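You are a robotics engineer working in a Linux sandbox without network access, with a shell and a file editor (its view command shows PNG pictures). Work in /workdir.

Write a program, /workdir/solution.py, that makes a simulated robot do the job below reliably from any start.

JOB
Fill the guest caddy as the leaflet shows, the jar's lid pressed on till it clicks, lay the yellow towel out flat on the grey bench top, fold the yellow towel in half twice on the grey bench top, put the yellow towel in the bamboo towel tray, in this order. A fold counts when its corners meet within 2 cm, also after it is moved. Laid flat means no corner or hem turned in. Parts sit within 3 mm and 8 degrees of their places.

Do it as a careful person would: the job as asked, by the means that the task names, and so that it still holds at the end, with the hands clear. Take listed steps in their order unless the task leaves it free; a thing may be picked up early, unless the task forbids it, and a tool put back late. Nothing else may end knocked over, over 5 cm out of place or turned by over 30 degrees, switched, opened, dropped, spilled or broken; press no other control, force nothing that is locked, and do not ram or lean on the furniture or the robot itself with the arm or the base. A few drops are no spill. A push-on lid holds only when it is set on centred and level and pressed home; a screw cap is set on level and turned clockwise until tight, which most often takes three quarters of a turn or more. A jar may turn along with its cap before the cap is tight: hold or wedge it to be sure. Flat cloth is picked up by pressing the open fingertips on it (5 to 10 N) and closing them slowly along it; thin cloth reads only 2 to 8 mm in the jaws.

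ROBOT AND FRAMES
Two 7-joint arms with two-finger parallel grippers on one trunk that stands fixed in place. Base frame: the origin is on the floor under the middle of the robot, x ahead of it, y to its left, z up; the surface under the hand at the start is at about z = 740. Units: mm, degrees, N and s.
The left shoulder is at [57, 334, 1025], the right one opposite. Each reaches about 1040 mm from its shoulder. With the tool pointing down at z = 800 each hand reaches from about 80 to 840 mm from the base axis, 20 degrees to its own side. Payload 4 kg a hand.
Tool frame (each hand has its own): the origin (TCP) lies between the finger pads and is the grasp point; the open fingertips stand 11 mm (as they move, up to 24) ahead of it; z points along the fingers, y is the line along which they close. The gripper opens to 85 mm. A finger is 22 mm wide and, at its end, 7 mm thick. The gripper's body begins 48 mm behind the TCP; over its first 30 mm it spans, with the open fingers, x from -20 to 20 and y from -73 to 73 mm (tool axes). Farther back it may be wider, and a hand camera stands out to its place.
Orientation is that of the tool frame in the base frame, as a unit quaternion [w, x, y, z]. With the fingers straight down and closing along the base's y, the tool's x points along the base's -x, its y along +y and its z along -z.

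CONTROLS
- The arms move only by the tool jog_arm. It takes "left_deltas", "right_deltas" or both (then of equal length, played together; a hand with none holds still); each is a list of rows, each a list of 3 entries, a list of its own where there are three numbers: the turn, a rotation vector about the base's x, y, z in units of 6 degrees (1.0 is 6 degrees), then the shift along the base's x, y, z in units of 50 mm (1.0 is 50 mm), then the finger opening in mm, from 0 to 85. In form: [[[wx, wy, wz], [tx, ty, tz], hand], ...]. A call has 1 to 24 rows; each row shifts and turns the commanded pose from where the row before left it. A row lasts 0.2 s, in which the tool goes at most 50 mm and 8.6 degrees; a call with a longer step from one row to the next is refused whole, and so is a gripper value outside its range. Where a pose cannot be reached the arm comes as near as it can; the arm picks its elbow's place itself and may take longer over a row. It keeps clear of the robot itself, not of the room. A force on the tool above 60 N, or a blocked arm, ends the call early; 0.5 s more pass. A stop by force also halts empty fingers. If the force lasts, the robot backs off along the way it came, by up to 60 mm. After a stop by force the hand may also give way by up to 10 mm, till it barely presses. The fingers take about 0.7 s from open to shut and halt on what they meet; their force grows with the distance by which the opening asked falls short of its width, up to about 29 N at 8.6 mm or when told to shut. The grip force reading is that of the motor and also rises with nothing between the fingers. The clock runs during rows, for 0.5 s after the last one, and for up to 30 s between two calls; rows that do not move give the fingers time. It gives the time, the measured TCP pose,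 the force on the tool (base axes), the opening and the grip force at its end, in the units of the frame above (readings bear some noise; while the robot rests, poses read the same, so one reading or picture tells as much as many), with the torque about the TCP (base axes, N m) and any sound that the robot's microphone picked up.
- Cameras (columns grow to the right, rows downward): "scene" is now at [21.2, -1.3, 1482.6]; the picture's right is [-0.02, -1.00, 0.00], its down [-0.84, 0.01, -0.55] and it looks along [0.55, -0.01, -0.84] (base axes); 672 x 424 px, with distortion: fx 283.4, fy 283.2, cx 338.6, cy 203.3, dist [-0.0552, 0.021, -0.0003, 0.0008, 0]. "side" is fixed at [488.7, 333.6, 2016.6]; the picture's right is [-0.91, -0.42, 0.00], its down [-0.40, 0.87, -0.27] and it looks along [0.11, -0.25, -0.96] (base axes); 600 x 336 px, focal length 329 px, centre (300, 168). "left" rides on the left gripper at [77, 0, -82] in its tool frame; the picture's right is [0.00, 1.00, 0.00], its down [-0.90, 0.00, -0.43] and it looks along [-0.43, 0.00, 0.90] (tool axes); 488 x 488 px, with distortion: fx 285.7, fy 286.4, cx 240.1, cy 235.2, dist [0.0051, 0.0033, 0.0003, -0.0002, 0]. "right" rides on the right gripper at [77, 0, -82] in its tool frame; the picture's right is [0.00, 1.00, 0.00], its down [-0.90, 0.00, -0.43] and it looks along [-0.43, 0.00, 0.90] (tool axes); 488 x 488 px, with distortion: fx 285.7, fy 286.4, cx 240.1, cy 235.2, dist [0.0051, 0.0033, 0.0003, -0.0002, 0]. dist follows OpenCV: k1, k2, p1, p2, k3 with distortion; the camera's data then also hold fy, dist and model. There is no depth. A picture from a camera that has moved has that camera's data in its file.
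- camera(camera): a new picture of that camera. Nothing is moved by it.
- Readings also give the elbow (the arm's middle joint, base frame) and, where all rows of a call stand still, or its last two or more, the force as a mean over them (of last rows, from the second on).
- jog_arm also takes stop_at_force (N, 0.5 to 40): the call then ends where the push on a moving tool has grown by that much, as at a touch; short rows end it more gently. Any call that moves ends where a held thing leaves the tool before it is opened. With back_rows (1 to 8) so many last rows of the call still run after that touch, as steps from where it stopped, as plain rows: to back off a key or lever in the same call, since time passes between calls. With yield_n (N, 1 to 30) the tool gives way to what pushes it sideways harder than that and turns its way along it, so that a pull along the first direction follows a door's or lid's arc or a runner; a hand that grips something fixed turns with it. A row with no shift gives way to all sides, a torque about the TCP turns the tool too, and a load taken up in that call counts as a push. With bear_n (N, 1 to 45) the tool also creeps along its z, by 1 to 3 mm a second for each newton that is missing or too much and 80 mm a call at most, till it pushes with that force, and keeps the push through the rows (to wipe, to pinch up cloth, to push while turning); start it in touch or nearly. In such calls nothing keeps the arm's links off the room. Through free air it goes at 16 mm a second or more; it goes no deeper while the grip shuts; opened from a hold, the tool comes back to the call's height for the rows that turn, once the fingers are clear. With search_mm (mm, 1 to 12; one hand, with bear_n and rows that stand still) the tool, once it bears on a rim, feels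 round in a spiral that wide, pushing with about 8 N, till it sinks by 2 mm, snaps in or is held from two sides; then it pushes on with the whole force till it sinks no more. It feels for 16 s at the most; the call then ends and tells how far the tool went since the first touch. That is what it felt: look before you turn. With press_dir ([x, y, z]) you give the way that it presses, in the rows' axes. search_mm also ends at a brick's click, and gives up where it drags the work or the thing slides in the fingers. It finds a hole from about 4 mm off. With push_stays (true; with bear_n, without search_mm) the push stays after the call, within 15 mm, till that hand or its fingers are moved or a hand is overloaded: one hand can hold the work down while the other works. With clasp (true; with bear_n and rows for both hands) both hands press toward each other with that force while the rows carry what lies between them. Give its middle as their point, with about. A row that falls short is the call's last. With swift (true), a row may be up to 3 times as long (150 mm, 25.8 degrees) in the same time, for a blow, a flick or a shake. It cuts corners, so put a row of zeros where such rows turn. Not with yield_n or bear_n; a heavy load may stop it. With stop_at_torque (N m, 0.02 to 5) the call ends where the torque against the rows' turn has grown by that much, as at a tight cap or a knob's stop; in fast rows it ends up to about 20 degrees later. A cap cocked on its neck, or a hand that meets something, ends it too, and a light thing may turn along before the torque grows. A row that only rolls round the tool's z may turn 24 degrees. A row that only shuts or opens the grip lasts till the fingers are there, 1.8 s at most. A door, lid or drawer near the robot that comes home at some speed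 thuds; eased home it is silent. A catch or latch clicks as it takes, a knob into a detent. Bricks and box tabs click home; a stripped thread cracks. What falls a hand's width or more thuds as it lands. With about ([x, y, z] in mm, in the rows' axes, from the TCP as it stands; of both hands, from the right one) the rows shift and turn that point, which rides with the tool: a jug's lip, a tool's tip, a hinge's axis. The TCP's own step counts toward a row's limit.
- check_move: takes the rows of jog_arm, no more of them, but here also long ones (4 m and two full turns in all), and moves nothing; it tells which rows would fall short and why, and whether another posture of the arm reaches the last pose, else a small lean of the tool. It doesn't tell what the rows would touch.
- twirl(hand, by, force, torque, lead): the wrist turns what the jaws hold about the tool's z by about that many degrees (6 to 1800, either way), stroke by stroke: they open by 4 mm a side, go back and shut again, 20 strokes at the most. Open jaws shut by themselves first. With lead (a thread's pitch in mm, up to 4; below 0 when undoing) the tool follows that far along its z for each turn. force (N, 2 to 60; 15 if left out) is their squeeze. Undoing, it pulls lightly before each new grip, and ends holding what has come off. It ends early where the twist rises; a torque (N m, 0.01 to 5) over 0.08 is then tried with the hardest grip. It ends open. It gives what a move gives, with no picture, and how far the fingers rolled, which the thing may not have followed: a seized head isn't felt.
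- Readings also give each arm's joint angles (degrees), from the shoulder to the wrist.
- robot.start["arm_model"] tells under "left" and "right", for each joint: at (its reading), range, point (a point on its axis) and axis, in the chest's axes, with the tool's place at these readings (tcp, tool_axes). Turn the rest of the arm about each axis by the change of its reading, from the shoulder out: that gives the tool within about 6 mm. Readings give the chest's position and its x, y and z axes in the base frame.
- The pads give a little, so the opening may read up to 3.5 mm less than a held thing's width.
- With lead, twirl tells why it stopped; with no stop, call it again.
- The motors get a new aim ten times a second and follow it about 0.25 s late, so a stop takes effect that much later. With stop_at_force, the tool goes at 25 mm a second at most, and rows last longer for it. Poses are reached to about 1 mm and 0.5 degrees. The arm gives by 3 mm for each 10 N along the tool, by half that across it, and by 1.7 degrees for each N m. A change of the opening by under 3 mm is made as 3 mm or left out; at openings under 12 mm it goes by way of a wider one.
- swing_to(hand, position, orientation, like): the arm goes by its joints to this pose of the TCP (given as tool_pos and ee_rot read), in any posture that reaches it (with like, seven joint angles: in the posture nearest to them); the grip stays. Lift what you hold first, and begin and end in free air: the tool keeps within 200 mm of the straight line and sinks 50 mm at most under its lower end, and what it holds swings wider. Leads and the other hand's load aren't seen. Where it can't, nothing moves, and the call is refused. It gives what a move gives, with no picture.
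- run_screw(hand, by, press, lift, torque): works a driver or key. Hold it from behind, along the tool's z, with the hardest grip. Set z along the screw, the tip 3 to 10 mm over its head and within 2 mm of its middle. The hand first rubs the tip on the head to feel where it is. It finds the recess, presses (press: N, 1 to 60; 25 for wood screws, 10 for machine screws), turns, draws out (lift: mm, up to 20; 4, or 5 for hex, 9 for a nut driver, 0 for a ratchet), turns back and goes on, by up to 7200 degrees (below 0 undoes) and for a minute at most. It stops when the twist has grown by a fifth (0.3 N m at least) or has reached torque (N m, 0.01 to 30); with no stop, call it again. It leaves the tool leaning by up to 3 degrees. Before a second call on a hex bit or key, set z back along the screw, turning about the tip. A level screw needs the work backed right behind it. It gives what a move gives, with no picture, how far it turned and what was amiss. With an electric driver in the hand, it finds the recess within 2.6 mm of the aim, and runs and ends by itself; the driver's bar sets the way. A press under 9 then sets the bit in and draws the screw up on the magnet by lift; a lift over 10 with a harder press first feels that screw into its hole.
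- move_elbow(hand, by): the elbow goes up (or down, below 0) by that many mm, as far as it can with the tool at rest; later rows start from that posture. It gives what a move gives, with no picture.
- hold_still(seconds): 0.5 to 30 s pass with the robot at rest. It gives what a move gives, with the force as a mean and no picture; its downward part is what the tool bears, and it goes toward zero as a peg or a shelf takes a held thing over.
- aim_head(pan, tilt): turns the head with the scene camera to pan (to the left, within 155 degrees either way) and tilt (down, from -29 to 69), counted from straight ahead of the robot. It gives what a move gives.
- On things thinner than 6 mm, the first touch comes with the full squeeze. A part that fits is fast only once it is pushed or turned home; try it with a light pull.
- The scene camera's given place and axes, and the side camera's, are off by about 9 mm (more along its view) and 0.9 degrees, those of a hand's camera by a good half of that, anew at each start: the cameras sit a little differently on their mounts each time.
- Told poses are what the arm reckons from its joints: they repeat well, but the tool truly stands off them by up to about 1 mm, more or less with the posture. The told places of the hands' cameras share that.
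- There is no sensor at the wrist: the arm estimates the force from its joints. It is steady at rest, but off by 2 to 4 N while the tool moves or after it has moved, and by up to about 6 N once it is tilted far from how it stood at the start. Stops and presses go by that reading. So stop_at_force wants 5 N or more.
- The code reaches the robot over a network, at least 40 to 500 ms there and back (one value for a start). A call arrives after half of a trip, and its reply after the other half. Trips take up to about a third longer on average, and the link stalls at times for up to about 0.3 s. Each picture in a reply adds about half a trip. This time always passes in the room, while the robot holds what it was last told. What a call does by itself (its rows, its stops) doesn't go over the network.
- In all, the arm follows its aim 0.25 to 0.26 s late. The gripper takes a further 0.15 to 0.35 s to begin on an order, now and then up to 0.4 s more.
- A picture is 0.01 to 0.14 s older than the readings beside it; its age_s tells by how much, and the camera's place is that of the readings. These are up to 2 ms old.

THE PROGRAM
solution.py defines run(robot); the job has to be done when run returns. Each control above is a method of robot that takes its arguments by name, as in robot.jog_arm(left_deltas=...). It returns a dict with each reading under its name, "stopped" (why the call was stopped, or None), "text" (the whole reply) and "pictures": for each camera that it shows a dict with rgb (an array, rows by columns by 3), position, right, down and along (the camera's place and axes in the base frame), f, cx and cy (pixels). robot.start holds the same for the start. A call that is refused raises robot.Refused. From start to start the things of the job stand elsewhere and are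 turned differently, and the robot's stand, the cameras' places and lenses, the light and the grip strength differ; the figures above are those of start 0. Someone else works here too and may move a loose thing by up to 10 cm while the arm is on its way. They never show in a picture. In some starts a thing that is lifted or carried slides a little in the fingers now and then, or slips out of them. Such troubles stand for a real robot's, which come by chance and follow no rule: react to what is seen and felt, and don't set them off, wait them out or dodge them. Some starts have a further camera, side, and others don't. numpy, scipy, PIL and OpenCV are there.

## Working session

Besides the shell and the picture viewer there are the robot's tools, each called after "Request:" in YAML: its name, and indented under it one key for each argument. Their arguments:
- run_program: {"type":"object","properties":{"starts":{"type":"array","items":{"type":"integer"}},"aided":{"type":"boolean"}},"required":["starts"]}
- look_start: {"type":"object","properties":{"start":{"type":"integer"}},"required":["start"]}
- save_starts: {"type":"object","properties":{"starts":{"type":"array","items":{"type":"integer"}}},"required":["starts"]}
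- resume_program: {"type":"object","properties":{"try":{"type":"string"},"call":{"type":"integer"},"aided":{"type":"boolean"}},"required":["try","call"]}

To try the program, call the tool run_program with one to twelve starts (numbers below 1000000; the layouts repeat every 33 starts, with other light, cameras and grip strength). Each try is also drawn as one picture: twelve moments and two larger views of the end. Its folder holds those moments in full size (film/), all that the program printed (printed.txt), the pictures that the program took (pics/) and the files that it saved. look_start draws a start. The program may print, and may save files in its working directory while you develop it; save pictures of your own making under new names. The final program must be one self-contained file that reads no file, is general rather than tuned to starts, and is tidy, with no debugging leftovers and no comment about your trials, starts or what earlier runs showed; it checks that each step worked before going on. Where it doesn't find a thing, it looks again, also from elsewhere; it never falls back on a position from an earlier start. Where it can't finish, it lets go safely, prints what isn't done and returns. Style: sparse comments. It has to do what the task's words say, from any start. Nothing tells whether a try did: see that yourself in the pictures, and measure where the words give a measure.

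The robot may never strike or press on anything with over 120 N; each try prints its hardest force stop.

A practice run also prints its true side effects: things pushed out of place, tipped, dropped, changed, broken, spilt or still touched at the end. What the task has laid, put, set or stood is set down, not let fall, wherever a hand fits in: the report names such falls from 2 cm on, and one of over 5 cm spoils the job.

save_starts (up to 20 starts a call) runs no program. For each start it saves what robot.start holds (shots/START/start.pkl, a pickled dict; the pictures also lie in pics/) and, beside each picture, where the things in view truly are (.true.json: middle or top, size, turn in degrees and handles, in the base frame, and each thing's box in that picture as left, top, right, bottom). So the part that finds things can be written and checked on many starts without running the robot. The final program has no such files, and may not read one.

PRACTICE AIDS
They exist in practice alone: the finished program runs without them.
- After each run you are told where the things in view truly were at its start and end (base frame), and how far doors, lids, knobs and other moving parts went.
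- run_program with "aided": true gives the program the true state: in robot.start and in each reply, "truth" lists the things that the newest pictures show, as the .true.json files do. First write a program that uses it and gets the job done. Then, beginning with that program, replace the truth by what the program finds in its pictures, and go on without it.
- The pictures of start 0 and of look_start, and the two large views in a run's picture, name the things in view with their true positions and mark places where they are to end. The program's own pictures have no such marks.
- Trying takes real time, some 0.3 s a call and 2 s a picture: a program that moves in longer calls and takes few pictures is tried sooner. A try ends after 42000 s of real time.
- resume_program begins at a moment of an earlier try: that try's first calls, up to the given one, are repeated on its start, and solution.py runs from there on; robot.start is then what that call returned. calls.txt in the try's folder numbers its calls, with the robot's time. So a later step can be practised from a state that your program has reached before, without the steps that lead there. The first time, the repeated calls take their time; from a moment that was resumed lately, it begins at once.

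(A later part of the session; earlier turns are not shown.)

```bash
cd /workdir; sed -n 130,507p dev/p10_core.py
```

```text
        self.at = np.array(model["at"], float)
        self.points = np.array(model["point"], float) + chest
        self.axes = np.array([unit(a) for a in model["axis"]])
        self.tool = Pose(vec(model["tcp"]) + chest, orthonormal(np.array(model["tool_axes"]).T))
        self.upright, points, axes = self.forward(np.zeros(7))
        self.signs = np.sign(axes.sum(1))
        self.shoulder = vec(points[0, :2], points[1, 2])
        self.lengths = np.diff(vec(points[1::2, 2], self.upright.p[2]))

    def forward(self, q):
        R, t, points, axes = np.eye(3), np.zeros(3), [], []
        for point, axis, angle in zip(self.points, self.axes, q - self.at):
            points.append(R @ point + t)
            axes.append(R @ axis)
            R = R @ turn(axis, angle)
            t = points[-1] - R @ point
        return Pose(t, R) @ self.tool, np.array(points), np.array(axes)

    def settle(self, q, goal, rounds):
        """Least joint motion onto a pose, as the arm's own controller makes it."""
        for _ in range(rounds):
            pose, points, axes = self.forward(q)
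            error = np.concatenate([goal.p - pose.p, 300 * cv2.Rodrigues(goal.R @ pose.R.T)[0].ravel()])
            if norm(error) < 1:
                break
            J = np.vstack([np.cross(axes, pose.p - points).T, 300 * axes.T])
            q = q + np.degrees(J.T @ np.linalg.solve(J @ J.T + 50 * np.eye(6), error))
        return q, norm(error)

    def follow(self, q, poses):
        """Joint angles along straight moves through the poses, or None if out of reach."""
        track, here = [q], self.forward(q)[0]
        for goal in poses:
            count = int(here.steps_to(goal, 40, 10)) + 1
            for i in range(count):
                q, error = self.settle(q, here.blend(goal, (i + 1) / count), 5)
                if error > 3:
                    return None
                track.append(q)
            here = goal
        return track

    def stations(self, q, poses):
        """Joint angles at each of the poses in turn."""
        return [q := self.follow(q, [pose])[-1] for pose in poses]

    def postures(self, goal):
        """Joint angles that reach a pose, for several places of the elbow."""
        upper, fore, hand = self.lengths
        wrist = goal.p - hand * goal.R[:, 2] - self.shoulder
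        span = norm(wrist)
        if not 240 < span < upper + fore - 0.5:
            return
        along = wrist / span
        up = unit(Z - along * along[2])
        foot = (upper ** 2 - fore ** 2 + span ** 2) / (2 * span)
        for swivel in range(-75, 76, 15):
            elbow = along * foot + turn(along, swivel) @ up * np.sqrt(upper ** 2 - foot ** 2)
            u, f = unit(elbow), unit(wrist - elbow)
            bend = np.degrees(np.arccos(np.clip(u @ f, -1, 1)))
            x = unit(f - u * (u @ f))
            shoulder = np.column_stack([x, np.cross(u, x), u])
            rest = (shoulder @ turn(Y, bend)).T @ goal.R @ self.upright.R.T
            for a, b in itertools.product(self.twists(shoulder), self.twists(rest)):
                q = wrap(vec(a, bend, b) * self.signs)
                if self.margin(q) > 0 and abs(q[0]) < 120 and abs(q[2]) < 130:
                    q, error = self.settle(q, goal, 8)
                    if error < 3:
                        yield q

    @staticmethod
    def twists(R):
        a = vec(heading(R[:2, 2]), np.degrees(np.arccos(np.clip(R[2, 2], -1, 1))), heading((-R[2, 0], R[2, 1])))
        return a, a * [1, -1, 1] + [180, 0, 180]

    def margin(self, q):
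        return min((q - self.limits[:, 0]).min(), (self.limits[:, 1] - q).min())

    def body(self, q):
        """Balls (x, y, z, radius) that stand for the arm and its gripper."""
        pose, points, _ = self.forward(q)
        links = np.vstack([np.linspace(self.shoulder, points[3], 7)[:-1], np.linspace(points[3], points[5], 6)])
        return np.vstack([np.c_[links, np.full(12, 48.0)], np.c_[pose.apply(TOOL_BALLS[:, :3]), TOOL_BALLS[:, 3]]])


def apart(a, b):
    return float((np.linalg.norm(a[:, None, :3] - b[:, :3], axis=2) - a[:, 3:] - b[:, 3]).min())


class Hand:
    """One arm and its gripper."""

    def __init__(self, rig, name):
        self.rig, self.name = rig, name
        self.side = 1 if name == "left" else -1
        self.chain = Chain(rig.state["arm_model"][name], vec(rig.state["chest position"]))
        self.grip = 85.0 if self.opening > 80 else 0.0
        self.mount, self.grey = np.zeros(6), None

    def reading(self, key):
        return self.rig.state[f"{self.name}_{key}"]

    @property
    def pose(self):
        w, x, y, z = self.reading("ee_rot")
        return Pose(vec(self.reading("tool_pos")), Rotation.from_quat([x, y, z, w]).as_matrix())

    @property
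    def joints(self):
        return vec(self.reading("joint angles"))

    @property
    def opening(self):
        return self.reading("opening")

    @property
    def force(self):
        return vec(self.reading("contact_force"))

    def awkwardness(self, q):
        bench = self.rig.bench
        pose, points, _ = self.chain.forward(q)
        elbow, wrist = points[3], points[5]
        gap = min(*bench.room([elbow, wrist, *pose.apply([[0, 0, -150], CAMERA_AT])]) - [50, 46, 42, 25],
                  min(elbow[2], wrist[2]) - bench.z - 100)
        balls = pose.apply(TOOL_BALLS[:, :3])
        near = min([(shape.distance(at, balls) - TOOL_BALLS[:, 3]).min() for shape, at in self.rig.obstacles], default=np.inf)
        return (max(0, 40 - gap) ** 2 / 120 + max(0, 18 - near) ** 2 / 25
                + max(0, 14 - self.chain.margin(q)) ** 2 / 12 + max(0, 10 - abs(q[1])) / 10
                + max(0, 210 - norm(elbow[:2])) / 10 + max(0, 130 - self.side * elbow[1]) / 40)

    def strain(self, track):
        """How awkward a run of postures is, not counting a way out of the first; from 10 on it is not safe."""
        if track is None:
            return np.inf
        costs = [self.awkwardness(q) for q in track]
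        while len(costs) > 1 and costs[1] < costs[0] + 0.05:
            del costs[0]
        jump = np.abs(np.diff(track, axis=0)).max() if len(track) > 1 else 0
        return max(costs) + max(0, jump - 22) / 3

    def eased(self, pose, axis=None):
        """The pose, leant about the fingertips just enough to be well within reach."""
        upper, fore, hand = self.chain.lengths
        tips = pose.apply([0, 0, 24])
        axis = unit(np.cross(tips - self.chain.shoulder, Z)) if axis is None else axis
        for lean in sorted(range(-60, 80, 2), key=abs):
            R = turn(axis, lean) @ pose.R
            wrist = tips - (hand + 24) * R[:, 2] - self.chain.shoulder
            span = norm(wrist)
            if 290 < span < 708:
                inner = np.degrees(np.arccos((span ** 2 + fore ** 2 - upper ** 2) / (2 * span * fore)))
                forearm = turn(unit(np.cross(Z, wrist)), inner) @ unit(wrist)
                if forearm @ R[:, 2] > np.cos(np.radians(103)):
                    return Pose(tips - 24 * R[:, 2], R)
        return pose

    def clear(self, track):
        """Whether a run of postures keeps away from the other arm as it stands."""
        other = self.rig.other(self)
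        there = other.chain.body(other.joints)
        gaps = [apart(self.chain.body(q), there) for q in track]
        return min(gaps) > min(12, gaps[0] - 2)

    def ways(self, poses, limit=10.0):
        """Strain and first joint angles of the ways through the poses, best first."""
        found = []
        for q in self.chain.postures(poses[0]):
            if (q[5] > -25 or self.joints[5] < 0) and self.awkwardness(q) < limit:
                strain = max(self.awkwardness(q), self.strain(self.chain.follow(q, poses[1:])))
                if strain < limit:
                    found.append((strain, q))
        return sorted(found, key=lambda way: way[0] + norm(way[1] - self.joints) / 400)

    def can_swing(self, a, b):
        track = [a + (b - a) * t for t in np.linspace(0, 1, int(np.abs(b - a).max() / 10) + 2)]
        places = np.array([self.chain.forward(q)[0].p for q in track])
        line = np.linspace(places[0], places[-1], len(places))
        return (self.strain(track) < 10 and self.clear(track) and (places - line)[:, 2].min() > -20
                and np.linalg.norm(places - line, axis=1).max() < 70)

    def swing(self, goal, q):
        x, y, z, w = Rotation.from_matrix(goal.R).as_quat()
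        self.rig.call("swing_to", hand=self.name, position=goal.p.tolist(), orientation=[w, x, y, z], like=q.tolist())
        if self.rig.stopped:
            raise Trouble(self.rig.stopped)

    def swing_route(self, a, b, depth=3):
        """Postures that keep a swing from a to b near the straight line."""
        if self.can_swing(a, b):
            return [b]
        if depth == 0:
            return None
        middle = (a + b) / 2
        place = (self.chain.forward(a)[0].p + self.chain.forward(b)[0].p) / 2
        middle, error = self.chain.settle(middle, Pose(place, self.chain.forward(middle)[0].R), 12)
        if error > 3:
            return None
        first, second = self.swing_route(a, middle, depth - 1), self.swing_route(middle, b, depth - 1)
        return first and second and first + second

    def route(self, goal, then=(), heed=True):
        """Strain, arrival posture and swings (none for a straight move) of the best way to a pose."""
        # A turn of half a circle could go either way round, so it is left to a swing.
        track = self.chain.follow(self.joints, [goal]) if norm(rotvec(goal.R @ self.pose.R.T)) < 174 else None
        best = np.inf, None, []
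        if track is not None and (not heed or self.clear(track)):
            best = max(self.strain(track), self.strain(self.chain.follow(track[-1], then))), track[-1], []
        for strain, q in self.ways([goal, *then], min(10, best[0] - 1.5)) if best[0] > 2 else ():
            swings = self.swing_route(self.joints, q) if heed else [q]
            if swings:
                return strain + 1.5, q, swings
        return best

    def travel(self, goal, then=(), grip=None):
        """Goes through free air to a pose, in a posture that also suits the poses after it."""
        strain, _, swings = self.route(goal, then)
        if strain >= 10:
            raise Trouble(f"the {self.name} hand has no safe way to {goal.p.round()}")
        for q in swings:
            self.swing(goal if q is swings[-1] else self.chain.forward(q)[0], q)
        if not swings:
            self.move(goal, grip=grip)
        elif grip is not None:
            self.set_grip(grip)

    def move(self, *poses, grip=None, **options):
        if grip is not None:
            self.grip = float(grip)
        self.rig.move({self: poses}, **options)

    def shift(self, by, **options):
        self.move(self.pose.shifted(by), **options)

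    def home_in(self, goal, within=0.45, tries=5):
        for _ in range(tries):
            if norm((self.pose.p - goal.p)[:2]) < within and self.pose.steps_to(goal, 1.5, 0.5) < 1:
                return
            self.move(goal)

        if opening != self.grip:
            self.grip = float(opening)
            self.stay(1)

    def stay(self, rows, **options):
        self.rig.play({self: [(self.pose, self.grip)] * rows}, **options)

    def park(self):
        self.travel(self.eased(Pose(self.rig.bench.at(170, self.side * 360, 280), facing(self.side * 80))))

    def look(self):
        view = View(self.rig.picture(self.name), self)
        if self.grey is None:
            self.grey = view.grey(self.rig.bench)
        return view

    def look_at(self, target, yaw, pitch, distance):
        """Takes a picture with a point in the middle of the part that the fingers leave free."""
        for aside, more in itertools.product((0, -25, 25, -50, 50), (0, 12, -12, 24)):
            R = facing(yaw + aside, pitch + more)
            pose = Pose(target - R @ (CAMERA_AT + distance * turn(Y, -10) @ Z), R)
            if self.route(pose)[0] < 5:
                self.travel(pose, grip=85)
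                return self.look()
        raise Trouble(f"the {self.name} hand cannot look at {target.round()}")


class Rig:
    """The robot, with its newest readings."""

    def __init__(self, robot):
        self.robot = robot
        self.state = dict(robot.start)
        self.stopped, self.sounds = None, []
        self.hands = self.left, self.right = Hand(self, "left"), Hand(self, "right")
        self.views = [View(picture) for name, picture in self.state["pictures"].items() if name not in ("left", "right")]
        self.bench, self.obstacles = find_bench(self.views), []

    def leave_walls(self):
        for hand in self.hands:
            if self.bench.room(hand.pose.p) < 120:
                hand.shift(hand.side * Y * (self.bench.room(hand.pose.p) - 120))

    def resurvey(self, views):
        self.views += views
        self.bench = find_bench(self.views, self.bench)
        report("bench", vars(self.bench))

    def call(self, control, **arguments):
        try:
            reply = getattr(self.robot, control)(**arguments)
        except self.robot.Refused as refusal:
            raise Trouble(f"{control} was refused: {refusal}") from refusal
        self.state.update(reply)
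        self.stopped = reply.get("stopped")
        if reply.get("heard"):
            self.sounds.append(str(reply["heard"]))
        return reply

    def picture(self, camera):
        return self.call("camera", camera=camera)["pictures"][camera]

    def wait(self, seconds):
        self.call("hold_still", seconds=seconds)

    def other(self, hand):
        return self.left if hand is self.right else self.right

    def play(self, tracks, **options):
        """Plays a list of (pose, opening) for each hand, one entry to a row."""
        rows = {}
        for hand, track in tracks.items():
            before = [hand.pose] + [pose for pose, _ in track]
            rows[f"{hand.name}_deltas"] = [
                [(rotvec(b.R @ a.R.T) / 6).tolist(), ((b.p - a.p) / 50).tolist(), float(np.clip(opening, 0, 85))]
                for a, (b, opening) in zip(before, track)]
            hand.grip = float(track[-1][1])
        for first in range(0, len(track), 24):
            self.call("jog_arm", **{key: value[first:first + 24] for key, value in rows.items()}, **options)
            if self.stopped:
                break

    def move(self, paths, step=40.0, angle=8.0, may_stop=False, roughly=False, **options):
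        """Moves the hands together, in straight lines through equally many poses."""
        paths = {hand: [hand.pose, *path] for hand, path in paths.items()}
        legs = [max(path[i].steps_to(path[i + 1], step, angle) for path in paths.values())
                for i in range(len(next(iter(paths.values()))) - 1)]
        marks = np.cumsum([0, *np.maximum(legs, 1e-6)])

        def pose_at(hand, time):
            t = np.interp(time, marks, np.arange(len(marks)))
            i = min(int(t), len(legs) - 1)
            return paths[hand][i].blend(paths[hand][i + 1], t - i)

        # Rows that ask for fast joints make the arm throw its elbow outward, so they are shortened.
        times = np.linspace(0, marks[-1], int(np.ceil(marks[-1])) + 1)
        effort = np.ones(len(times) - 1)
        for hand in paths:
            track = [hand.joints]
            for time in times[1:]:
                track.append(hand.chain.settle(track[-1], pose_at(hand, time), 5)[0])
            effort = np.maximum(effort, np.abs(np.diff(track, axis=0)).max(1) / JOINT_STEP)
        spent = np.cumsum([0, *np.minimum(effort, 4)])
        times = np.interp(np.linspace(0, spent[-1], int(np.ceil(spent[-1] - 1e-6)) + 1)[1:], spent, times)
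        self.play({hand: [(pose_at(hand, time), hand.grip) for time in times] for hand in paths}, **options)
        if self.stopped and not may_stop and "stop_at_force" not in options:
            raise Trouble(self.stopped)
        short = {hand: path[-1:] for hand, path in paths.items() if hand.pose.steps_to(path[-1], 15, 6) > 1}
        if short and not (self.stopped or roughly or "bear_n" in options):
            self.move(short, step, angle, may_stop, True, **options)
            for hand, (goal,) in short.items():
                if not self.stopped and hand.pose.steps_to(goal, 15, 6) > 1:
                    raise Trouble(f"the {hand.name} hand fell short of {goal.p.round()}")


class Bench:
    """The bench top, which has walls at its sides and back."""

    def __init__(self, front, left, z):
        self.front, self.left, self.z = front, left, z

    @property
    def right(self):
        return self.left - BENCH_WIDTH

    @property
    def middle(self):
        return self.left - BENCH_WIDTH / 2

    def at(self, x, y, height=0.0):
        return vec(self.front + x, self.middle + y, self.z + height)

    def room(self, points):
        """How far points are from the walls, and from whatever leans on the back one."""
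        x, y, z = np.transpose(points)
        back = self.front + np.minimum(BENCH_DEPTH, 585 + 0.7 * (z - self.z))
        return np.minimum(BENCH_WIDTH / 2 - abs(y - self.middle), back - x)
```

```bash
cd /workdir; cat dev/p40_outline.py; cat dev/t29.py; cat dev/fake40.py
```

```text
# ---------------------------------------------------------------- seeing the towel

TOWEL_SHORT, TOWEL_LONG = 294.0, 392.0
Corner = namedtuple("Corner", "p inward angle sides")


class Quad(namedtuple("Quad", "points corners gap")):
    """Far left, near left, near right and far right; corners has None where the outline has no square one."""

    @property
    def sides(self):
        """Lengths of the left, near, right and far side."""
        return np.linalg.norm(np.roll(self.points, -1, 0) - self.points, axis=1)

    @property
    def yaw(self):
        return heading(self.points[0] - self.points[1] + self.points[3] - self.points[2])


def yellowness(rgb, grey):
    """Above 1 for the towel, below 1 for wood; glare pales them both."""
    r, g, b = np.moveaxis(rgb / grey, -1, 0)
    return (np.minimum(r, g) - b) / (np.maximum(r, g) + 0.08) / np.interp(rgb[..., 0], [190, 245], [0.41, 0.315])


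def fit_line(points):
    middle = points.mean(0)
    along = np.linalg.svd(points - middle, full_matrices=False)[2][0]
    return middle, along * np.sign(along @ (points[-1] - points[0]))


def cross(a, b):
    return a[..., 0] * b[..., 1] - a[..., 1] * b[..., 0]


def meet(first, second):
    (p, u), (q, v) = first, second
    return p + u * cross(q - p, v) / cross(u, v)


def see_towel(views, bench, z, wooden, cell=1.5):
    """The outline of the largest yellow patch, laid on a level plane; near wooden things it has to be more yellow."""
    grid = Grid(bench.front - 60, bench.front + BENCH_DEPTH - 60, bench.right, bench.left, cell)
    score, light, seen = np.zeros(grid.shape), np.zeros(grid.shape), np.zeros(grid.shape, bool)
    doubtful = np.uint8(grid.points(z)[..., 0] < bench.front + 5)
    for view in views:
        rgb, valid = view.plan(grid, z)
        fresh = valid & ~seen
        score[fresh] = yellowness(rgb[fresh], view.grey(bench))
        light[fresh] = np.log(rgb[fresh][:, :2].mean(1) + 5)
        seen |= valid
        eye = view.camera().p
        for points in wooden:
            shadow = eye + (points - eye) * (z - eye[2]) / (points[:, 2:] - eye[2])
            hull = cv2.convexHull(np.int32((shadow[:, :2] - grid.origin)[:, ::-1] / cell))
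            cv2.polylines(cv2.fillPoly(doubtful, [hull], 1), [hull], True, 1, round(30 / cell))
    core = cv2.morphologyEx(np.uint8(score > 0.65 + 0.35 * doubtful), cv2.MORPH_OPEN, np.ones((3, 3)))
    count, labels = cv2.connectedComponents(cv2.dilate(core, np.ones((5, 5))) & (score > 0.6))
    weight = np.bincount(labels[(core > 0) & (score > 1)], minlength=count)
    if weight.max() * cell ** 2 < 2500:
        return None
    mask = (labels == weight.argmax()).astype(np.uint8)
    cells = max(cv2.findContours(mask, cv2.RETR_EXTERNAL, cv2.CHAIN_APPROX_NONE)[0], key=len)[:, 0, ::-1]
    blind = cv2.dilate((~seen).astype(np.uint8), np.ones((7, 7)), borderValue=1)[tuple(cells.T)] > 0
    return Outline(gaussian_filter1d(grid.place(cells), 1.2, axis=0, mode="wrap"), blind, grid, light)


class Outline:
    """The towel's silhouette as an anticlockwise rim with a point at each millimetre; blind marks where sight ends."""

    def __init__(self, rim, blind, grid, light):
        self.grid, self.light = grid, light
        run = np.cumsum(np.linalg.norm(rim - np.roll(rim, 1, 0), axis=1))
        marks = np.arange(run[0], run[-1])
        self.rim = np.c_[np.interp(marks, run, rim[:, 0]), np.interp(marks, run, rim[:, 1])]
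        self.blind = np.interp(marks, run, blind) > 0
        if cross(self.rim, np.roll(self.rim, -1, 0)).sum() < 0:
            self.rim, self.blind = self.rim[::-1], self.blind[::-1]
        slices = cross(self.rim, np.roll(self.rim, -1, 0)) / 2
        self.area = slices.sum()
        self.middle = slices @ (self.rim + np.roll(self.rim, -1, 0)) / (3 * self.area)
        self.corners = self.find_corners()

    def straight_run(self, start, way):
        """The rim points from one of them on, as far as they keep to a line."""
        order = (start + way * np.arange(min(450, len(self.rim) // 2))) % len(self.rim)
        points, end = self.rim[order], 20
        while end + 5 < len(points) and not self.blind[order[end:end + 5]].any():
            chord = unit(points[end + 5] - points[3])
            if np.abs(cross(points[3:end + 5] - points[3], chord)).max() > 2.5 + end / 70:
                break
            end += 5
        return points[3:end]

    def find_corners(self):
        back, ahead = np.roll(self.rim, 20, 0) - self.rim, np.roll(self.rim, -20, 0) - self.rim
        angles = np.degrees(np.arctan2(cross(ahead, back), (ahead * back).sum(1))) % 360
        sharpest = minimum_filter1d(angles, 31, mode="wrap")
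        clear = ~maximum_filter1d(self.blind, 41, mode="wrap")
        corners = []
        for i in np.flatnonzero((angles == sharpest) & (angles < 140) & clear):
            runs = [self.straight_run(i, way) for way in (1, -1)]
            (_, u), (_, v) = lines = [fit_line(run[:50]) for run in runs]
            tip = meet(*lines) if abs(cross(u, v)) > 0.3 else self.rim[i]
            tip = tip if norm(tip - self.rim[i]) < 8 else self.rim[i]
            angle = np.degrees(np.arccos(np.clip(u @ v, -1, 1)))
            corners.append(Corner(tip, heading(u + v), angle, [run[-1] - tip for run in runs]))
        return corners

    def quad(self, yaw=0.0):
        box = cv2.boxPoints(cv2.minAreaRect(self.rim.astype(np.float32)))
        yaw += wrap(heading(box[1] - box[0]) - yaw, 90)
        points, corners = [], []
        for outward in yaw + np.array([45, 135, 225, 315]):
            tip = self.rim[(self.rim @ toward(outward)[:2]).argmax()]
            corner = next((c for c in self.corners if norm(c.p - tip) < 10 and abs(c.angle - 90) < 20), None)
            points.append(corner.p if corner else tip)
            corners.append(corner)
        polygon = np.float32(points)
        gap = max(abs(cv2.pointPolygonTest(polygon, tuple(p), True)) for p in self.rim[::4].tolist())
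        return Quad(np.array(points), corners, np.inf if self.blind.any() else gap)

    def short_hems(self):
        """Pairs of square corners with a short hem between them, which runs anticlockwise."""
        square = [c for c in self.corners if abs(c.angle - 90) < 18]
        return [(a, b) for a, b in itertools.permutations(square, 2) if -30 < norm(b.p - a.p) - TOWEL_SHORT < 12
                and abs(wrap(heading(b.p - a.p) - a.inward + 45)) < 22 and abs(wrap(heading(a.p - b.p) - b.inward - 45)) < 22]

    def dark_lines(self, origin, along, across, stretch, depth, width):
        """For each millimetre across, how much darker than its flanks a line along the stretch is."""
        points = origin + np.arange(*stretch)[:, None, None] * unit(along) + np.arange(depth)[:, None] * unit(across)
        cells = np.float32((points - self.grid.origin) / self.grid.cell)
        profile = gaussian_filter1d(cv2.remap(self.light, cells[..., ::-1], None, cv2.INTER_LINEAR).mean(0), width / 6)
        return (np.minimum(np.roll(profile, width), np.roll(profile, -width)) - profile)[:-width] * (np.arange(depth - width) >= width)

    def face_down(self, quad):
        """Whether the weave's L-shaped line runs round the near left or the far right corner."""
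        def darkness(i):
            long, short = quad.points[i ^ 1] - quad.points[i], quad.points[3 - i] - quad.points[i]
            return (self.dark_lines(quad.points[i], short, long, (25, 95), 195, 12)[135:].max()
                    + self.dark_lines(quad.points[i], long, short, (100, 140), 145, 12)[90:].max())

        report("marks", [round(darkness(i), 3) for i in range(4)])
        return max(map(darkness, (1, 3))) > max(map(darkness, (0, 2))) + 0.015

    def shortfall(self, quad):
        """How far the top layer of the folded towel stops short of the near left corner."""
        far, corner, right, _ = quad.points
        lines = (self.dark_lines(corner, far - corner, right - corner, (28, 48), 120, 6),
                 self.dark_lines(corner, right - corner, far - corner, (35, 55), 150, 6))
        return norm([np.flatnonzero(darkness > 0.035).max(initial=0) for darkness in lines])

    def span(self, yaw, depth=45):
        """The left and the right end of the near side, each where the lines that enclose its corner meet."""
        axes = turn(Z, yaw)[:2, :2]
        x, y = (self.rim @ axes).T
        sides = y[x < x.min() + depth].max(), y[x < x.min() + depth].min()
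        return [axes @ (x[np.abs(y - side) < depth].min(), side) for side in sides]
exec(open('/workdir/dev/off.py').read())
ims=[]
for d in sorted(glob.glob('/workdir/runs/073_start*')):
    s=int(d[-3:]); log=open(d+'/log.txt').read(); b=bench_of(s)
    L=re.findall(r'OFFS slack.*laid\d L *([+-]\d+) *([+-]\d+) *[+-]\d+ R *([+-]\d+) *([+-]\d+)',log)
    if not L: continue
    M=[np.array(m.split(),float) for m in re.findall(r'> calibration.*\| \[(.*)\]',log)][-2:]
    W=np.mean([float(x) for x in re.search(r'> quad (\[\[.*?\]\]).*?\] \d+ \[(.*?)\]',log[log.rfind('> quad',0,log.find('SCORE flat')):])[2].split()][1::2])
    fs=sorted(glob.glob(d+'/pics/*.png')); I=[k for k in range(5,len(fs)-2) if fs[k].endswith('left.png') and fs[k+1].endswith('right.png') and fs[k+2].endswith('scene.png')]
    berth=standing(*b.at(135,-125),-36)
    for i,l in zip(I,L):
        out=[]; pl=[]
        for f,m,side,z in zip(fs[i:i+2],M,(1,-1),(9,4)):
            v=view(f,5,FakeHand(5,m,b)); o=see_towel([v],b,740+z,[])
            r=berth.inverse().apply(np.c_[o.rim,0*o.rim[:,0]])[~o.blind]; r=r[r[:,1]*side>120]
            out.append([np.median(r[abs(r[:,0]-x)<8,1]) if (abs(r[:,0]-x)<8).sum()>5 else np.nan for x in (40,60,80,100,120,140)])
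        out=np.array(out); print(s,l,'W',294-W,'L',out[0].round(),'R',out[1].round(),'e',(out[0]-out[1]-294+W).round())
def _true(sh):
    t=TRUTH[NAMES[sh.name]]; return standing(*t['centre'][:2],t['foot_top_z'][0],t['yaw'] if sh.period else 0)
LYING={int(k):v for k,v in [a.split(':') for a in os.environ.get('LY','').split()]}
def search(sh,views,rest,centre=None,*a,**k):
    if centre is not None and sh is not CADDY: return Sighting(rest.shifted(centre*[1,1,0]),1,1,1)
    if sh.size[2]>40 and os.environ.get('LY2'):
        r=np.random.default_rng(START+int(sh.hue)); b=RIG[0].bench
        return Sighting(standing(*b.at(r.uniform(120,260),r.uniform(150,480))[:2],0,r.uniform(0,360))@Pose(vec(-sh.size[2]/2,0,740+sh.size[0]),turn(Y,90)),1,1,1) if sh.name==os.environ['LY2'] else Sighting(_true(sh),1,1,1)
    return Sighting(_true(sh),1,1,1)
def fit(sh,pose,*a,**k): return Sighting(pose,1,1,1)
def find_bench(*v):
    b=TRUTH['grey bench top']['top']; return Bench(b[0]-390,b[1]+570,740.)
_sg=Hand.set_grip
def _set(h,o):
    _sg(h,o)
    if o==0: h.rig.state['left_opening']=W[0]
Hand.set_grip=_set
CaddyWork.holding=lambda s,g: True
CaddyWork.clicked=lambda s: s.hand.pose.p[2]<830 or getattr(s,'_c',0) 
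_pl=CaddyWork.press_lid
def _pl2(s): s._c=0; CaddyWork.clicked=lambda s: True; _pl(s)
CaddyWork.press_lid=_pl2
_plan=CaddyWork.choose; W=[0]
def _p(s,part,aside):
    t=_plan(s,part,aside); W[0]=t.grip.width; return t
CaddyWork.choose=_p
SHOW_TOWEL=False
_n=[0]; B=[]
def _poly(pts):
    pts=np.array(pts,float); rim=np.vstack([np.linspace(a,b,200)[:-1] for a,b in zip(pts,np.roll(pts,-1,0))]); return Outline(rim,np.zeros(len(rim)),Grid(0,900,-700,700,3),np.zeros((301,467)))
_s8=search
def search(shape,views,*a,**k): return Sighting(standing(*views[0].hand.rig.bench.at(420,-440)),1,1,1) if shape is BAMBOO else _s8(shape,views,*a,**k)
def fit(shape,pose,*a,**k): return Sighting(pose,1,1,1)
def _survey(w,hand,centre,yaw,height,thickness=3,whole=True,hidden=None):
    w.glance(hand,centre,yaw,height); i=_n[0]; _n[0]+=1; at=w.at
    rect=lambda x0,x1,y0,y1:_poly([at(x1,y1),at(x0,y1),at(x0,y0),at(x1,y0)])
    if i==0:
        c=vec(TRUTH['yellow towel']['own_corners'][2][:2]); return _poly([c,c+100*flat(15),c+[220,120],c+[150,200],c+[60,190],c+100*flat(105)])
    if i==1:
        A=w.holds[w.right].place; h=heading(centre-A); t=A+455*flat(h); return _poly([A,t+110*flat(h-135),t,t+110*flat(h+135)])
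    if i==2: return _poly([at(70,235),at(70,-255),at(305,235-176)])
    if i==3: return rect(110,490,-147,147)
    if i==4: return rect(35,415,-147,147) 
    if i==5: return _poly([at(532,110),at(495,147),at(140,147),at(140,-147),at(532,-147)])
    if i==6: return rect(35,427,-147,147) if START%2 else rect(140,532,-147,147)
    P=standing(*w.bench.at(135,-125),BERTH_YAW); rr=lambda x0,x1,y0,y1:_poly(P.apply([(x1,y1,0),(x0,y1,0),(x0,y0,0),(x1,y0,0)])[:,:2])
    if i==7: return rr(0,200,-153,153)
    if i==8: return rr(0,205,-10,150)
    x,y=w.tray.apply([-270*(i==9),0,0])[:2]-at(0,0)
    return rect(x-102,x+102,y-80,y+80)
TowelWork.survey=_survey

def see_towel(*a,**k): return None
```

```bash
cd /workdir; cat dev/p20_vision.py; sed -n 1,264p dev/p30_parts.py | grep -n "" | sed -n 1,264p | cut -d: -f2- | head -270; cat dev/t33.py
```

```text
# ---------------------------------------------------------------- pictures

def block(x, y, z):
    return np.array(list(itertools.product(x, y, z)), float)


def gripper_blocks(opening, knuckle_width=20):
    """Corners of convex parts that enclose the gripper, in the tool frame."""
    half, tip = opening / 2, tip_ahead(opening)
    parts = [block((-21, 21), (-45, 45), (-80, -46)), block((-38, 38), (-45, 45), (-150, -80))]
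    for s in (-1, 1):
        knuckle = block((-knuckle_width, knuckle_width), (s * half, s * (half + 27)), (tip - 52, tip - 40))
        parts.append(np.vstack([block((-11, 11), (s * half, s * (half + 8)), (tip,)),
                                block((-11, 11), (s * half, s * (half + 14)), (tip - 40,))]))
        parts.append(np.vstack([knuckle, block((-20, 20), (s * 10, s * (62 + half / 4)), (-80,))]))
    return parts


class View:
    """A picture and the geometry of its camera."""

    def __init__(self, picture, hand=None):
        self.rgb = picture["rgb"].astype(np.float32)
        self.told = Pose(vec(picture["position"]),
                         orthonormal(np.array([picture["right"], picture["down"], picture["along"]]).T))
        self.focal = vec(picture["f"], picture.get("fy", picture["f"]))
        self.centre = vec(picture["cx"], picture["cy"])
        self.dist = vec(picture.get("dist", np.zeros(5)))
        self.hand = hand
        self.free = np.ones(self.rgb.shape[:2], np.uint8)
        if hand:
            self.tool = hand.pose
            for part in gripper_blocks(hand.opening):
                self.hide(self.tool.apply(part), 14)

    def camera(self, mount=None):
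        if self.hand is None:
            return self.told
        mount = self.hand.mount if mount is None else mount
        return self.told @ Pose(mount[:3], turn(mount[3:], 1))

    def project(self, points, mount=None):
        eye = self.camera(mount)
        local = (np.asarray(points, float) - eye.p) @ eye.R
        x, y = np.moveaxis(np.clip(local[..., :2] / np.maximum(local[..., 2:], 5), -2.5, 2.5), -1, 0)
        k1, k2, p1, p2, _ = self.dist
        r = x * x + y * y
        gain = 1 + k1 * r + k2 * r * r
        bent = [x * gain + 2 * p1 * x * y + p2 * (r + 2 * x * x), y * gain + p1 * (r + 2 * y * y) + 2 * p2 * x * y]
        return np.stack(bent, -1) * self.focal + self.centre

    def hide(self, points, margin=2):
        hull = cv2.convexHull(self.project(points).round().astype(np.int32))
        cv2.fillPoly(self.free, [hull], 0)
        cv2.polylines(self.free, [hull], True, 0, margin)

    def read(self, image, pixels, how=cv2.INTER_LINEAR):
        pixels = np.asarray(pixels, np.float32)
        if not pixels.size:
            return np.zeros(pixels.shape[:-1] + image.shape[2:])
        return cv2.remap(image, pixels.reshape(len(pixels), -1, 2), None, how).reshape(pixels.shape[:-1] + image.shape[2:])

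    def shows(self, pixels):
        inside = ((pixels > 3) & (pixels < np.array(self.free.shape[::-1]) - 4)).all(-1)
        return inside & (self.read(self.free, pixels, cv2.INTER_NEAREST) > 0)

    def grey(self, bench):
        """The colour in which this picture shows the bench top."""
        grid = Grid(bench.front + 30, bench.front + 580, bench.right + 30, bench.left - 30, 10)
        pixels = self.project(grid.points(bench.z))
        colours = self.read(self.rgb, pixels)[self.shows(pixels)]
        dull = colours[(np.ptp(colours, axis=1) < 0.25 * colours.max(1)) & (colours.max(1) > 50)]
        return np.median(dull if len(dull) > 20 else self.rgb.reshape(-1, 3), axis=0) + 1

    def chroma(self):
        """Hue and saturation as a point in the plane, with the bench's grey at its origin."""
        hue, saturation, _ = cv2.split(cv2.cvtColor(cv2.blur(self.rgb, (3, 3)) / self.hand.grey, cv2.COLOR_RGB2HSV))
        return np.dstack(cv2.polarToCart(saturation, hue, angleInDegrees=True))

    def edge_distances(self):
        """For each of 8 directions, how many pixels away the nearest edge runs that way."""
        smooth = cv2.GaussianBlur(self.rgb, (0, 0), 0.8)
        dx, dy = cv2.Sobel(smooth, -1, 1, 0), cv2.Sobel(smooth, -1, 0, 1)
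        channel = (dx ** 2 + dy ** 2).argmax(2)[..., None]
        dx, dy = (np.take_along_axis(d, channel, 2)[..., 0] for d in (dx, dy))
        edges = cv2.Canny(dx.astype(np.int16), dy.astype(np.int16), 12, 24, L2gradient=True) > 0
        direction = np.degrees(np.arctan2(dy, dx)) + 90
        return np.array([cv2.distanceTransform((~edges | (np.abs(wrap(direction - 22.5 * i, 180)) > 24)).astype(np.uint8),
                                               cv2.DIST_L2, 3) for i in range(8)])

    def edge_match(self, pixels, tangents, slack):
        """How well edges run through the pixels, give or take slack times the tangents' length."""
        direction = np.round(np.arctan2(tangents[..., 1], tangents[..., 0]) * 8 / np.pi).astype(int) % 8
        column, row = np.moveaxis(np.clip(pixels + 0.5, 0, np.array(self.free.shape[::-1]) - 1).astype(int), -1, 0)
        tolerance = 1 + 0.7 * slack * np.median(np.linalg.norm(tangents[0], axis=-1))
        return 1 / (1 + (self.edge_distances[direction, row, column] / tolerance) ** 2)

    def trace(self, pose, contour, mount=None):
        """A contour's pixels and normals, and which of them are in sight."""
        pixels = self.project(pose.apply(contour[:, :3]), mount)
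        normals = (self.project(pose.apply(contour[:, :3] + contour[:, 3:]), mount) - pixels) @ [[0, -1], [1, 0]]
        return pixels, normals / (np.linalg.norm(normals, axis=1, keepdims=True) + 1e-9), self.shows(pixels[None])[0]

    def nearest_edges(self, pixels, normals, reach):
        """The strongest edge within reach along each normal, and whether there is one."""
        steps = np.arange(-reach - 0.75, reach + 0.76, 0.25)
        probes = pixels[:, None] + steps[:, None] * normals[:, None]
        profile = sum(self.read(self.rgb, probes + side * normals[:, None, ::-1] * [1, -1], cv2.INTER_CUBIC) for side in (-1, 0, 1))
        slope = np.linalg.norm(profile[:, 4:] - profile[:, :-4], axis=2) / 3
        before, here, after = slope[:, :-2], slope[:, 1:-1], slope[:, 2:]
        peaks = here * ((here >= before) & (here >= after)) / (1 + (steps[3:-3] / reach) ** 2)
        at = np.arange(len(pixels)), peaks.argmax(1)
        between = 0.125 * (before[at] - after[at]) / np.minimum(before[at] - 2 * here[at] + after[at], -1e-6)
        return pixels + normals * (steps[3:-3][at[1]] + between)[:, None], peaks[at] > 3

    def plan(self, grid, z):
        """The picture laid out on a level plane, and where it is valid."""
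        pixels = self.project(grid.points(z))
        return self.read(self.rgb, pixels), self.shows(pixels)


class Grid:
    """Cells of a plan view; rows run along x and columns along y."""

    def __init__(self, x0, x1, y0, y1, cell):
        self.origin, self.cell = vec(x0, y0), cell
        self.shape = int((x1 - x0) / cell) + 1, int((y1 - y0) / cell) + 1

    def place(self, cells):
        return self.origin + np.asarray(cells, float) * self.cell

    def points(self, z):
        return np.dstack([self.place(np.dstack(np.indices(self.shape))), np.full(self.shape, z)])


# ---------------------------------------------------------------- seeing rigid things

def ring(radius, z, x=0.0, y=0.0, count=48):
    angles = (np.arange(count) + 0.5) * 2 * np.pi / count
    return np.c_[x + radius * np.cos(angles), y + radius * np.sin(angles), np.full(count, z)]


def frame(half_x, half_y, corner, z, y=0.0):
    loop = ring(corner, z, count=24)
    return loop + np.sign(loop) * [half_x - corner, half_y - corner, 0] + [0, y, 0]


def lathe(*profile):
    return np.vstack([ring(radius, z) for radius, z in profile])


def cushion(half_x, half_y, height, edge):
    return np.vstack([frame(half_x - inset, half_y - inset, edge - inset + 0.01, z)
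                      for a in np.radians([0, 22, 45, 68, 90]) for inset in [edge * (1 - np.cos(a))]
                      for z in (edge * (1 - np.sin(a)), height - edge * (1 - np.sin(a)))])


def walk(loop, spacing):
    """Evenly spread points on a closed line, each with its tangent."""
    legs = np.roll(loop, -1, 0) - loop
    lengths = np.linalg.norm(legs, axis=1) + 1e-9
    ends = np.cumsum(lengths)
    marks = np.arange(spacing / 2, ends[-1], spacing)
    leg = np.searchsorted(ends, marks)
    tangents = legs[leg] / lengths[leg, None]
    return np.c_[loop[leg] + tangents * (marks - ends[leg] + lengths[leg])[:, None], tangents]


class Shape:
    """Convex solids (lower ones first), edges on top, and points that show the colour, which may deepen in shade or pale in glare.

    The origin is under its foot."""

    def __init__(self, name, hue, saturation, solids, loops, paint, period=0, outlined=True, deepens=False, pales=False):
        self.name, self.solids, self.paint, self.period, self.outlined = name, solids, paint, period, outlined
        self.hue, self.saturation, self.deepens, self.pales = hue, saturation, deepens, pales
        self.points = np.vstack(solids)
        self.size = self.points.max(0)
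        self.reach = np.linalg.norm(self.points[:, :2], axis=1).max()
        self.spacing = max(2.5, self.reach / 22)
        self.edges = np.vstack([np.zeros((0, 6)), *[walk(loop, self.spacing) for loop in loops]])

    def middle(self, pose):
        return pose.apply(self.size * Z / 2)

    def end_for_end(self, pose):
        pivot = pose.apply(Z * self.solids[0][:, 2].max() / 2)
        return standing(*pivot, 180) @ pose.shifted(-pivot)

    def contour(self, pose, view):
        """The points and tangents, in the thing's own frame, at which a picture should show edges."""
        found = [self.edges if (view.camera().p - pose.apply(self.size * Z)) @ pose.R[:, 2] > 0 else self.edges[:0]]
        covers = []
        for solid in self.solids[::-1] if self.outlined else ():
            pixels = view.project(pose.apply(solid)).astype(np.float32)
            hull = cv2.convexHull(pixels, returnPoints=False)[:, 0]
            rim = walk(solid[hull], self.spacing)
            for cover in covers:
                rim = rim[[cv2.pointPolygonTest(cover, tuple(p), True) < -2 for p in view.project(pose.apply(rim[:, :3]))]]
            covers.append(pixels[hull])
            found.append(rim)
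        return np.vstack(found)

    def likeness(self, view):
        along, across = np.moveaxis(view.chroma @ turn(Z, self.hue)[:2, :2], -1, 0)
        if self.pales:
            glare = (view.rgb.max(2) > 250) & (along > 0.07) & (np.abs(across) < 0.7 * along)
            along, across = np.where(glare, self.saturation, along), across * ~glare
        if self.deepens:
            along, across = np.minimum(along, self.saturation), across * 0.6 / np.maximum(along / self.saturation, 1)
        return np.exp(-((along - self.saturation) / (0.04 + 0.35 * self.saturation)) ** 2
                      - (across / (0.035 + 0.14 * self.saturation)) ** 2).astype(np.float32)

    def distance(self, pose, points):
        """How far points lie from the boxes or cylinders that enclose the solids."""
        local, nearest = pose.inverse().apply(points), np.inf
        for solid in self.solids:
            low, high = solid.min(0), solid.max(0)
            out = np.maximum(low - local, local - high)
            if not self.period:
                out = np.c_[np.linalg.norm(local[:, :2], axis=1) - high[0], out[:, 2]]
            nearest = np.minimum(nearest, np.linalg.norm(np.maximum(out, 0), axis=1) + np.minimum(out.max(1), 0))
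        return nearest


def bottle(colour, hue, saturation, deepens=False):
    return Shape(f"{colour} bottle", hue, saturation, [lathe((14.1, 1), (14.1, 58.5), (9.6, 67)), lathe((9.6, 67), (9.6, 79.7))],
                 [ring(9.6, 79.7)], np.vstack([ring(12.5, 61, count=8), ring(11, 54, count=4)]), deepens=deepens)


def cup(name, hue, saturation, radius, wall, height):
    return Shape(name, hue, saturation, [lathe((radius, 1), (radius, height))], [ring(radius, height), ring(radius - wall, height)],
                 np.vstack([ring(radius - wall / 2, height, count=10), ring(radius - wall, height - 8, count=6)]))


BOTTLES = [bottle("green", 113, 0.4, True), bottle("yellow", 48, 0.77), bottle("blue", 212, 0.55, True), bottle("pink", 349, 0.36)]
JAR = cup("jar", 155, 0.12, 24.1, 3.6, 46.3)
TUMBLER = cup("tumbler", 31, 0.1, 25, 3.3, 78.5)
LID = Shape("lid", 32, 0.4, [lathe((23.9, 6.8), (23.9, 15.3), (22.5, 17))], [], np.vstack([ring(19, 17, count=10), ring(8, 17, count=4)]))
DISH = Shape("soap dish", 155, 0.12, [np.vstack([frame(45.8, 29.8, 7, 2), frame(46, 30, 7, 16.6)])], [frame(42, 26, 2, 17)],
             np.vstack([walk(frame(43, 27, 4, 17), 18)[:, :3]]), 180)
SOAP = Shape("soap", 275, 0.3, [cushion(35.3, 20.4, 24, 6)], [], block((-29, -10, 10, 29), (-14, 0, 14), (23,)), 180)
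PARTS = [*BOTTLES, JAR, TUMBLER, LID, DISH, SOAP]

CADDY = Shape("caddy", 26.5, 0.6, [block((-85, 85), (-100, 100), (0, 14)), block((-85, 85), (-28, 100), (14, 26))],
              [frame(85, 64, 0.1, 26, 36), np.array([[-85, -28, 14], [-85, -100, 14], [85, -100, 14], [85, -28, 14.0]]),
               frame(47, 31, 0.1, 14, -60), ring(24.6, 26, -40, 8), ring(25.6, 26, 40, 8),
               *[ring(radius, 26, x, y) for x in (-60, -20, 20, 60) for radius, y in ((14.6, 70), (4.5, 92.5))]],
              np.vstack([block((-75, -25, 25, 75), (-90, -65, -40), (14,)), block((-77, 0, 77), (-15, 15, 45), (26,)),
                         block((-78, -40, 0, 40, 78), (90,), (26,))]), 360, outlined=False)
FULL_CADDY = Shape("filled caddy", 0, 0, [block((-85, 85), (-100, 100), (0, 38)), block((-75, 75), (-18, 86), (38, 88))], [], None, 360)
BAMBOO = Shape("towel tray", 36, 0.47, [np.vstack([frame(130 - inset, 105 - inset, 13 - inset, z) for inset, z in ((1, 1), (0, 4), (0, 24.5), (1, 27), (3.5, 28))])],
               [frame(123.3, 98.3, 6, 26)], block((-118, -60, 0, 60, 118), (-92, -30, 30, 92), (20,)), 180, pales=True)

UPRIGHT = np.array([5, 5, 0, 0, 0, 5.0])


class Sighting(namedtuple("Sighting", "pose support colour seen")):
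    """A pose, with the shares of its edges that were found, of its colour, and of it that was in sight."""

    @property
    def merit(self):
        return self.support * min(1, self.colour / 0.25) * min(1, self.seen / 0.4)

    @property
    def good(self):
        return self.merit > 0.52


def best_of(sightings):
    return max(sightings, key=lambda sighting: sighting.merit)


def solve(residuals, guess, weight):
    """Robust least squares for unknowns that each have a spread of 1 about 0."""
    for _ in range(4):
        error = residuals(guess)
        J = np.column_stack([(residuals(guess + 1e-3 * e) - error) / 1e-3 for e in np.eye(len(guess))])
        trust = weight / (1 + (error / max(0.5, 1.5 * np.median(np.abs(error)))) ** 2)
        guess = guess - np.linalg.solve(J.T * trust @ J + np.eye(len(guess)), J.T @ (trust * error) + guess)
    return guess


def fit(shape, pose, views, spread=UPRIGHT, reaches=(3, 2, 1.5), axes=np.eye(3), mount_spread=()):
    """Draws a pose onto the edges in the pictures; with mount_spread the camera's seat on the hand is fitted too."""
    spread = vec(spread, mount_spread)
    first_mount = views[0].hand.mount

    def state(unknowns):
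        change = unknowns * spread
        mount = first_mount + change[6:] if len(mount_spread) else None
        middle = shape.middle(pose)
        R = turn(axes @ change[3:6], 1)
        return Pose(middle + axes @ change[:3] + R @ (pose.p - middle), R @ pose.R), mount

    def residuals(unknowns):
        now, mount = state(unknowns)
        return np.concatenate([((view.project(now.apply(points), mount) - pixels) * normals).sum(1)
                               for view, points, pixels, normals in matches])

    unknowns = np.zeros(len(spread))
    for reach in reaches:
        now, mount = state(unknowns)
        matches, shown, total = [], 0, 0
        for view in views:
            contour = shape.contour(now, view)
            pixels, normals, visible = view.trace(now, contour, mount)
            pixels, found = view.nearest_edges(pixels, normals, reach)
            matches.append((view, *(column[found & visible] for column in (contour[:, :3], pixels, normals))))
            shown, total = shown + visible.sum(), total + len(visible)
        if sum(len(match[1]) for match in matches) < 12:
            return Sighting(pose, 0, 0, 0)
        unknowns = solve(residuals, unknowns, 1.0)
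    now, mount = state(unknowns)
    if mount is not None:
        views[0].hand.mount = mount
    colours = np.concatenate([view.read(shape.likeness(view), pixels)[view.shows(pixels)] for view in views
                              for pixels in [view.project(now.apply(shape.paint))[None]]])
    return Sighting(now, (np.abs(residuals(unknowns)) < 0.9).sum() / shown, colours.sum() / max(len(colours), 2), shown / total)


def search(shape, views, rest, centre=None, radius=np.inf, taken=()):
    """The best sighting of a thing that lies like the pose rest, but for its place and yaw, and not where others are."""
    bench = views[0].hand.rig.bench
    period = shape.period if abs(rest.R[2, 2]) > 0.9 else 360
    likeness = [shape.likeness(view) for view in views]
    arm = np.linalg.norm(rest.apply(shape.points)[:, :2], axis=1).max()

    def place(candidates, points):
        x, y, yaw = candidates.T[:, :, None].astype(np.float32)
        cos, sin = np.cos(yaw), np.sin(yaw)
        return np.stack([x + cos * points[:, 0] - sin * points[:, 1], y + sin * points[:, 0] + cos * points[:, 1],
                         np.broadcast_to(points[:, 2], (len(x), len(points)))], -1)

    def pose_of(candidate):
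        return standing(*candidate[:2], 0, np.degrees(candidate[2])) @ rest

    def score(candidates, contours, step):
        paint = place(candidates, rest.apply(shape.paint))
        sums = np.zeros((4, len(candidates)))
        for view, like, contour in zip(views, likeness, contours):
            pixels = view.project(paint)
            shown = view.shows(pixels)
            sums[:2] += (view.read(like, pixels) * shown).sum(1), shown.sum(1) + 1
            if len(contour):
                ends = rest.apply(np.vstack([contour[:, :3], contour[:, :3] + contour[:, 3:]]))
                pixels, ahead = np.split(view.project(place(candidates, ends)), 2, axis=1)
                shown = view.shows(pixels)
                sums[2:] += (view.edge_match(pixels, ahead - pixels, step) * shown).sum(1), shown.sum(1) + 0.15 * len(contour)
        return np.sqrt(sums[0] / sums[1]) * (0.2 + sums[2] / np.maximum(sums[3], 1))

    coarse = max(4.0, arm / 9)
    grid = Grid(bench.front, bench.front + 575, bench.right, bench.left, coarse)
    cells = grid.points(rest.apply(shape.paint)[:, 2].mean())
    tint = sum(view.read(cv2.blur(like, (9, 9)), pixels) * view.shows(pixels)
               for view, like in zip(views, likeness) for pixels in [view.project(cells)])
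    tinted = cv2.dilate(np.uint8((tint > 0.3) | (radius < 30)), np.ones((7, 7) if arm < 60 else (1, 1))) > 0
    if centre is not None:
        tinted &= np.linalg.norm(cells[..., :2] - centre[:2], axis=2) < radius + coarse
    for other, pose in taken:
        tinted &= other.distance(pose, grid.points(other.middle(pose)[2]).reshape(-1, 3)).reshape(grid.shape) > 10
    yaws = np.arange(0, np.radians(period) + 1e-6, 1.3 * coarse / arm)
    candidates = np.array([(*cell[:2], yaw) for cell in cells[tinted] for yaw in yaws]).reshape(-1, 3)
    if not len(candidates):
        return Sighting(rest, 0, 0, 0)
    sparse = shape.edges[::len(shape.edges) // 50 + 1] if rest.R[2, 2] > 0.9 else shape.edges[:0]
    scores = np.concatenate([score(candidates[i:i + 5000], [sparse] * len(views), coarse) for i in range(0, len(candidates), 5000)])
    moves = block((-1, 0, 1), (-1, 0, 1), (-1 / arm, 0, 1 / arm) if period else (0,))
    results = []
    for _ in range(6):
        best, step = candidates[scores.argmax()], coarse
        scores[(np.linalg.norm(candidates[:, :2] - best[:2], axis=1) < 2.1 * coarse)
               & (np.abs(wrap(candidates[:, 2] - best[2], np.radians(period or 360))) * arm < 2.8 * coarse)] = -1
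        contours = [shape.contour(pose_of(best), view) for view in views]
        while step > 0.6:
            near = score(best + step * moves, contours, step)
            best, step = best + step * moves[near.argmax()], step * 0.7
        results.append((near.max(), best))
    # Before the camera's seat is known, a thing may seem a little higher or lower than it is.
    spread = [5, 5, 0 if views[0].hand.mount.any() else 6, 0, 0, 5 * (period > 0)]
    starts = [(rank, pose_of(best)) for rank, best in sorted(results, key=lambda result: -result[0])[:3]]
    if abs(rest.R[2, 2]) < 0.9:
        starts += [(rank, shape.end_for_end(pose)) for rank, pose in starts]
    fits = [(rank, fit(shape, pose, views, spread, (5, 3, 2, 1.5))) for rank, pose in starts]
    return max(fits, key=lambda entry: entry[0] * entry[1].merit)[1]


def calibrate(hand, caddy, manners):
    """Fits the camera's seat on a hand to pictures of the caddy from several sides; gives the caddy's pose."""
    views = [hand.look_at(caddy.p, yaw, pitch, 275) for yaw, pitch in manners]
    first = search(CADDY, views[1:2], standing(0, 0, caddy.p[2])).pose.at_height(caddy.p[2])
    sighting = fit(CADDY, first, views, [8, 8, 0, 0, 0, 3], (12, 9, 9, 7, 5, 4, 3, 2, 1.5), mount_spread=[3.5, 3.5, 7, 0.6, 0.6, 0.6])
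    report("calibration", CADDY, sighting, hand.mount)
    if sighting.support < 0.72:
        hand.mount = np.zeros(6)
        raise Trouble("the caddy does not keep its place from picture to picture")
    return sighting.pose
exec(open('/workdir/dev/off.py').read())
def report(*a): pass
C={300:(503,121,-66),309:(607,97,-125),313:(661,36,-7),314:(551,49,47),321:(612,196,156),322:(599,209,-174),324:(651,117,-7),325:(597,126,-162),326:(601,209,115),327:(524,247,-49),328:(523,94,28),329:(568,220,15)}
ims=[]
for s,c in C.items():
    d=f'/workdir/runs/074_start{s}'; b=bench_of(s); fs=sorted(f for f in glob.glob(d+'/pics/*right.png') if '000_' not in f); T=b.at(420,-440)
    h=FakeHand(85,np.zeros(6),b); h.grey=view(fs[0],85,h).grey(b); P=standing(c[0],c[1],740,c[2])
    fit(CADDY,P,[view(f,85,h) for f in fs[:3]],[8,8,0,0,0,3],(12,9,9,7,5,4,3,2,1.5),mount_spread=[3.5,3.5,7,.6,.6,.6])
    vs=[view(f,85,h) for f in fs[3:5]]; out=[]
    for V in (vs[:1],vs[1:],vs):
        sg=search(BAMBOO,V,standing(0,0,740)); out+=[(sg.pose.p-T)[:2].round(),'%.2f %.2f %.2f |'%sg[1:]]
    sg=fit(BAMBOO,standing(*T),vs[:1]); print(s,*out,(sg.pose.p-T)[:2].round(),'%.2f'%sg.support)
    if s in(322,324,325): ims.append(overlay(vs[0],[(BAMBOO,standing(*T))],1)[150:,60:440])
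save('/tmp/sheet.png',sheet(ims,3))
```

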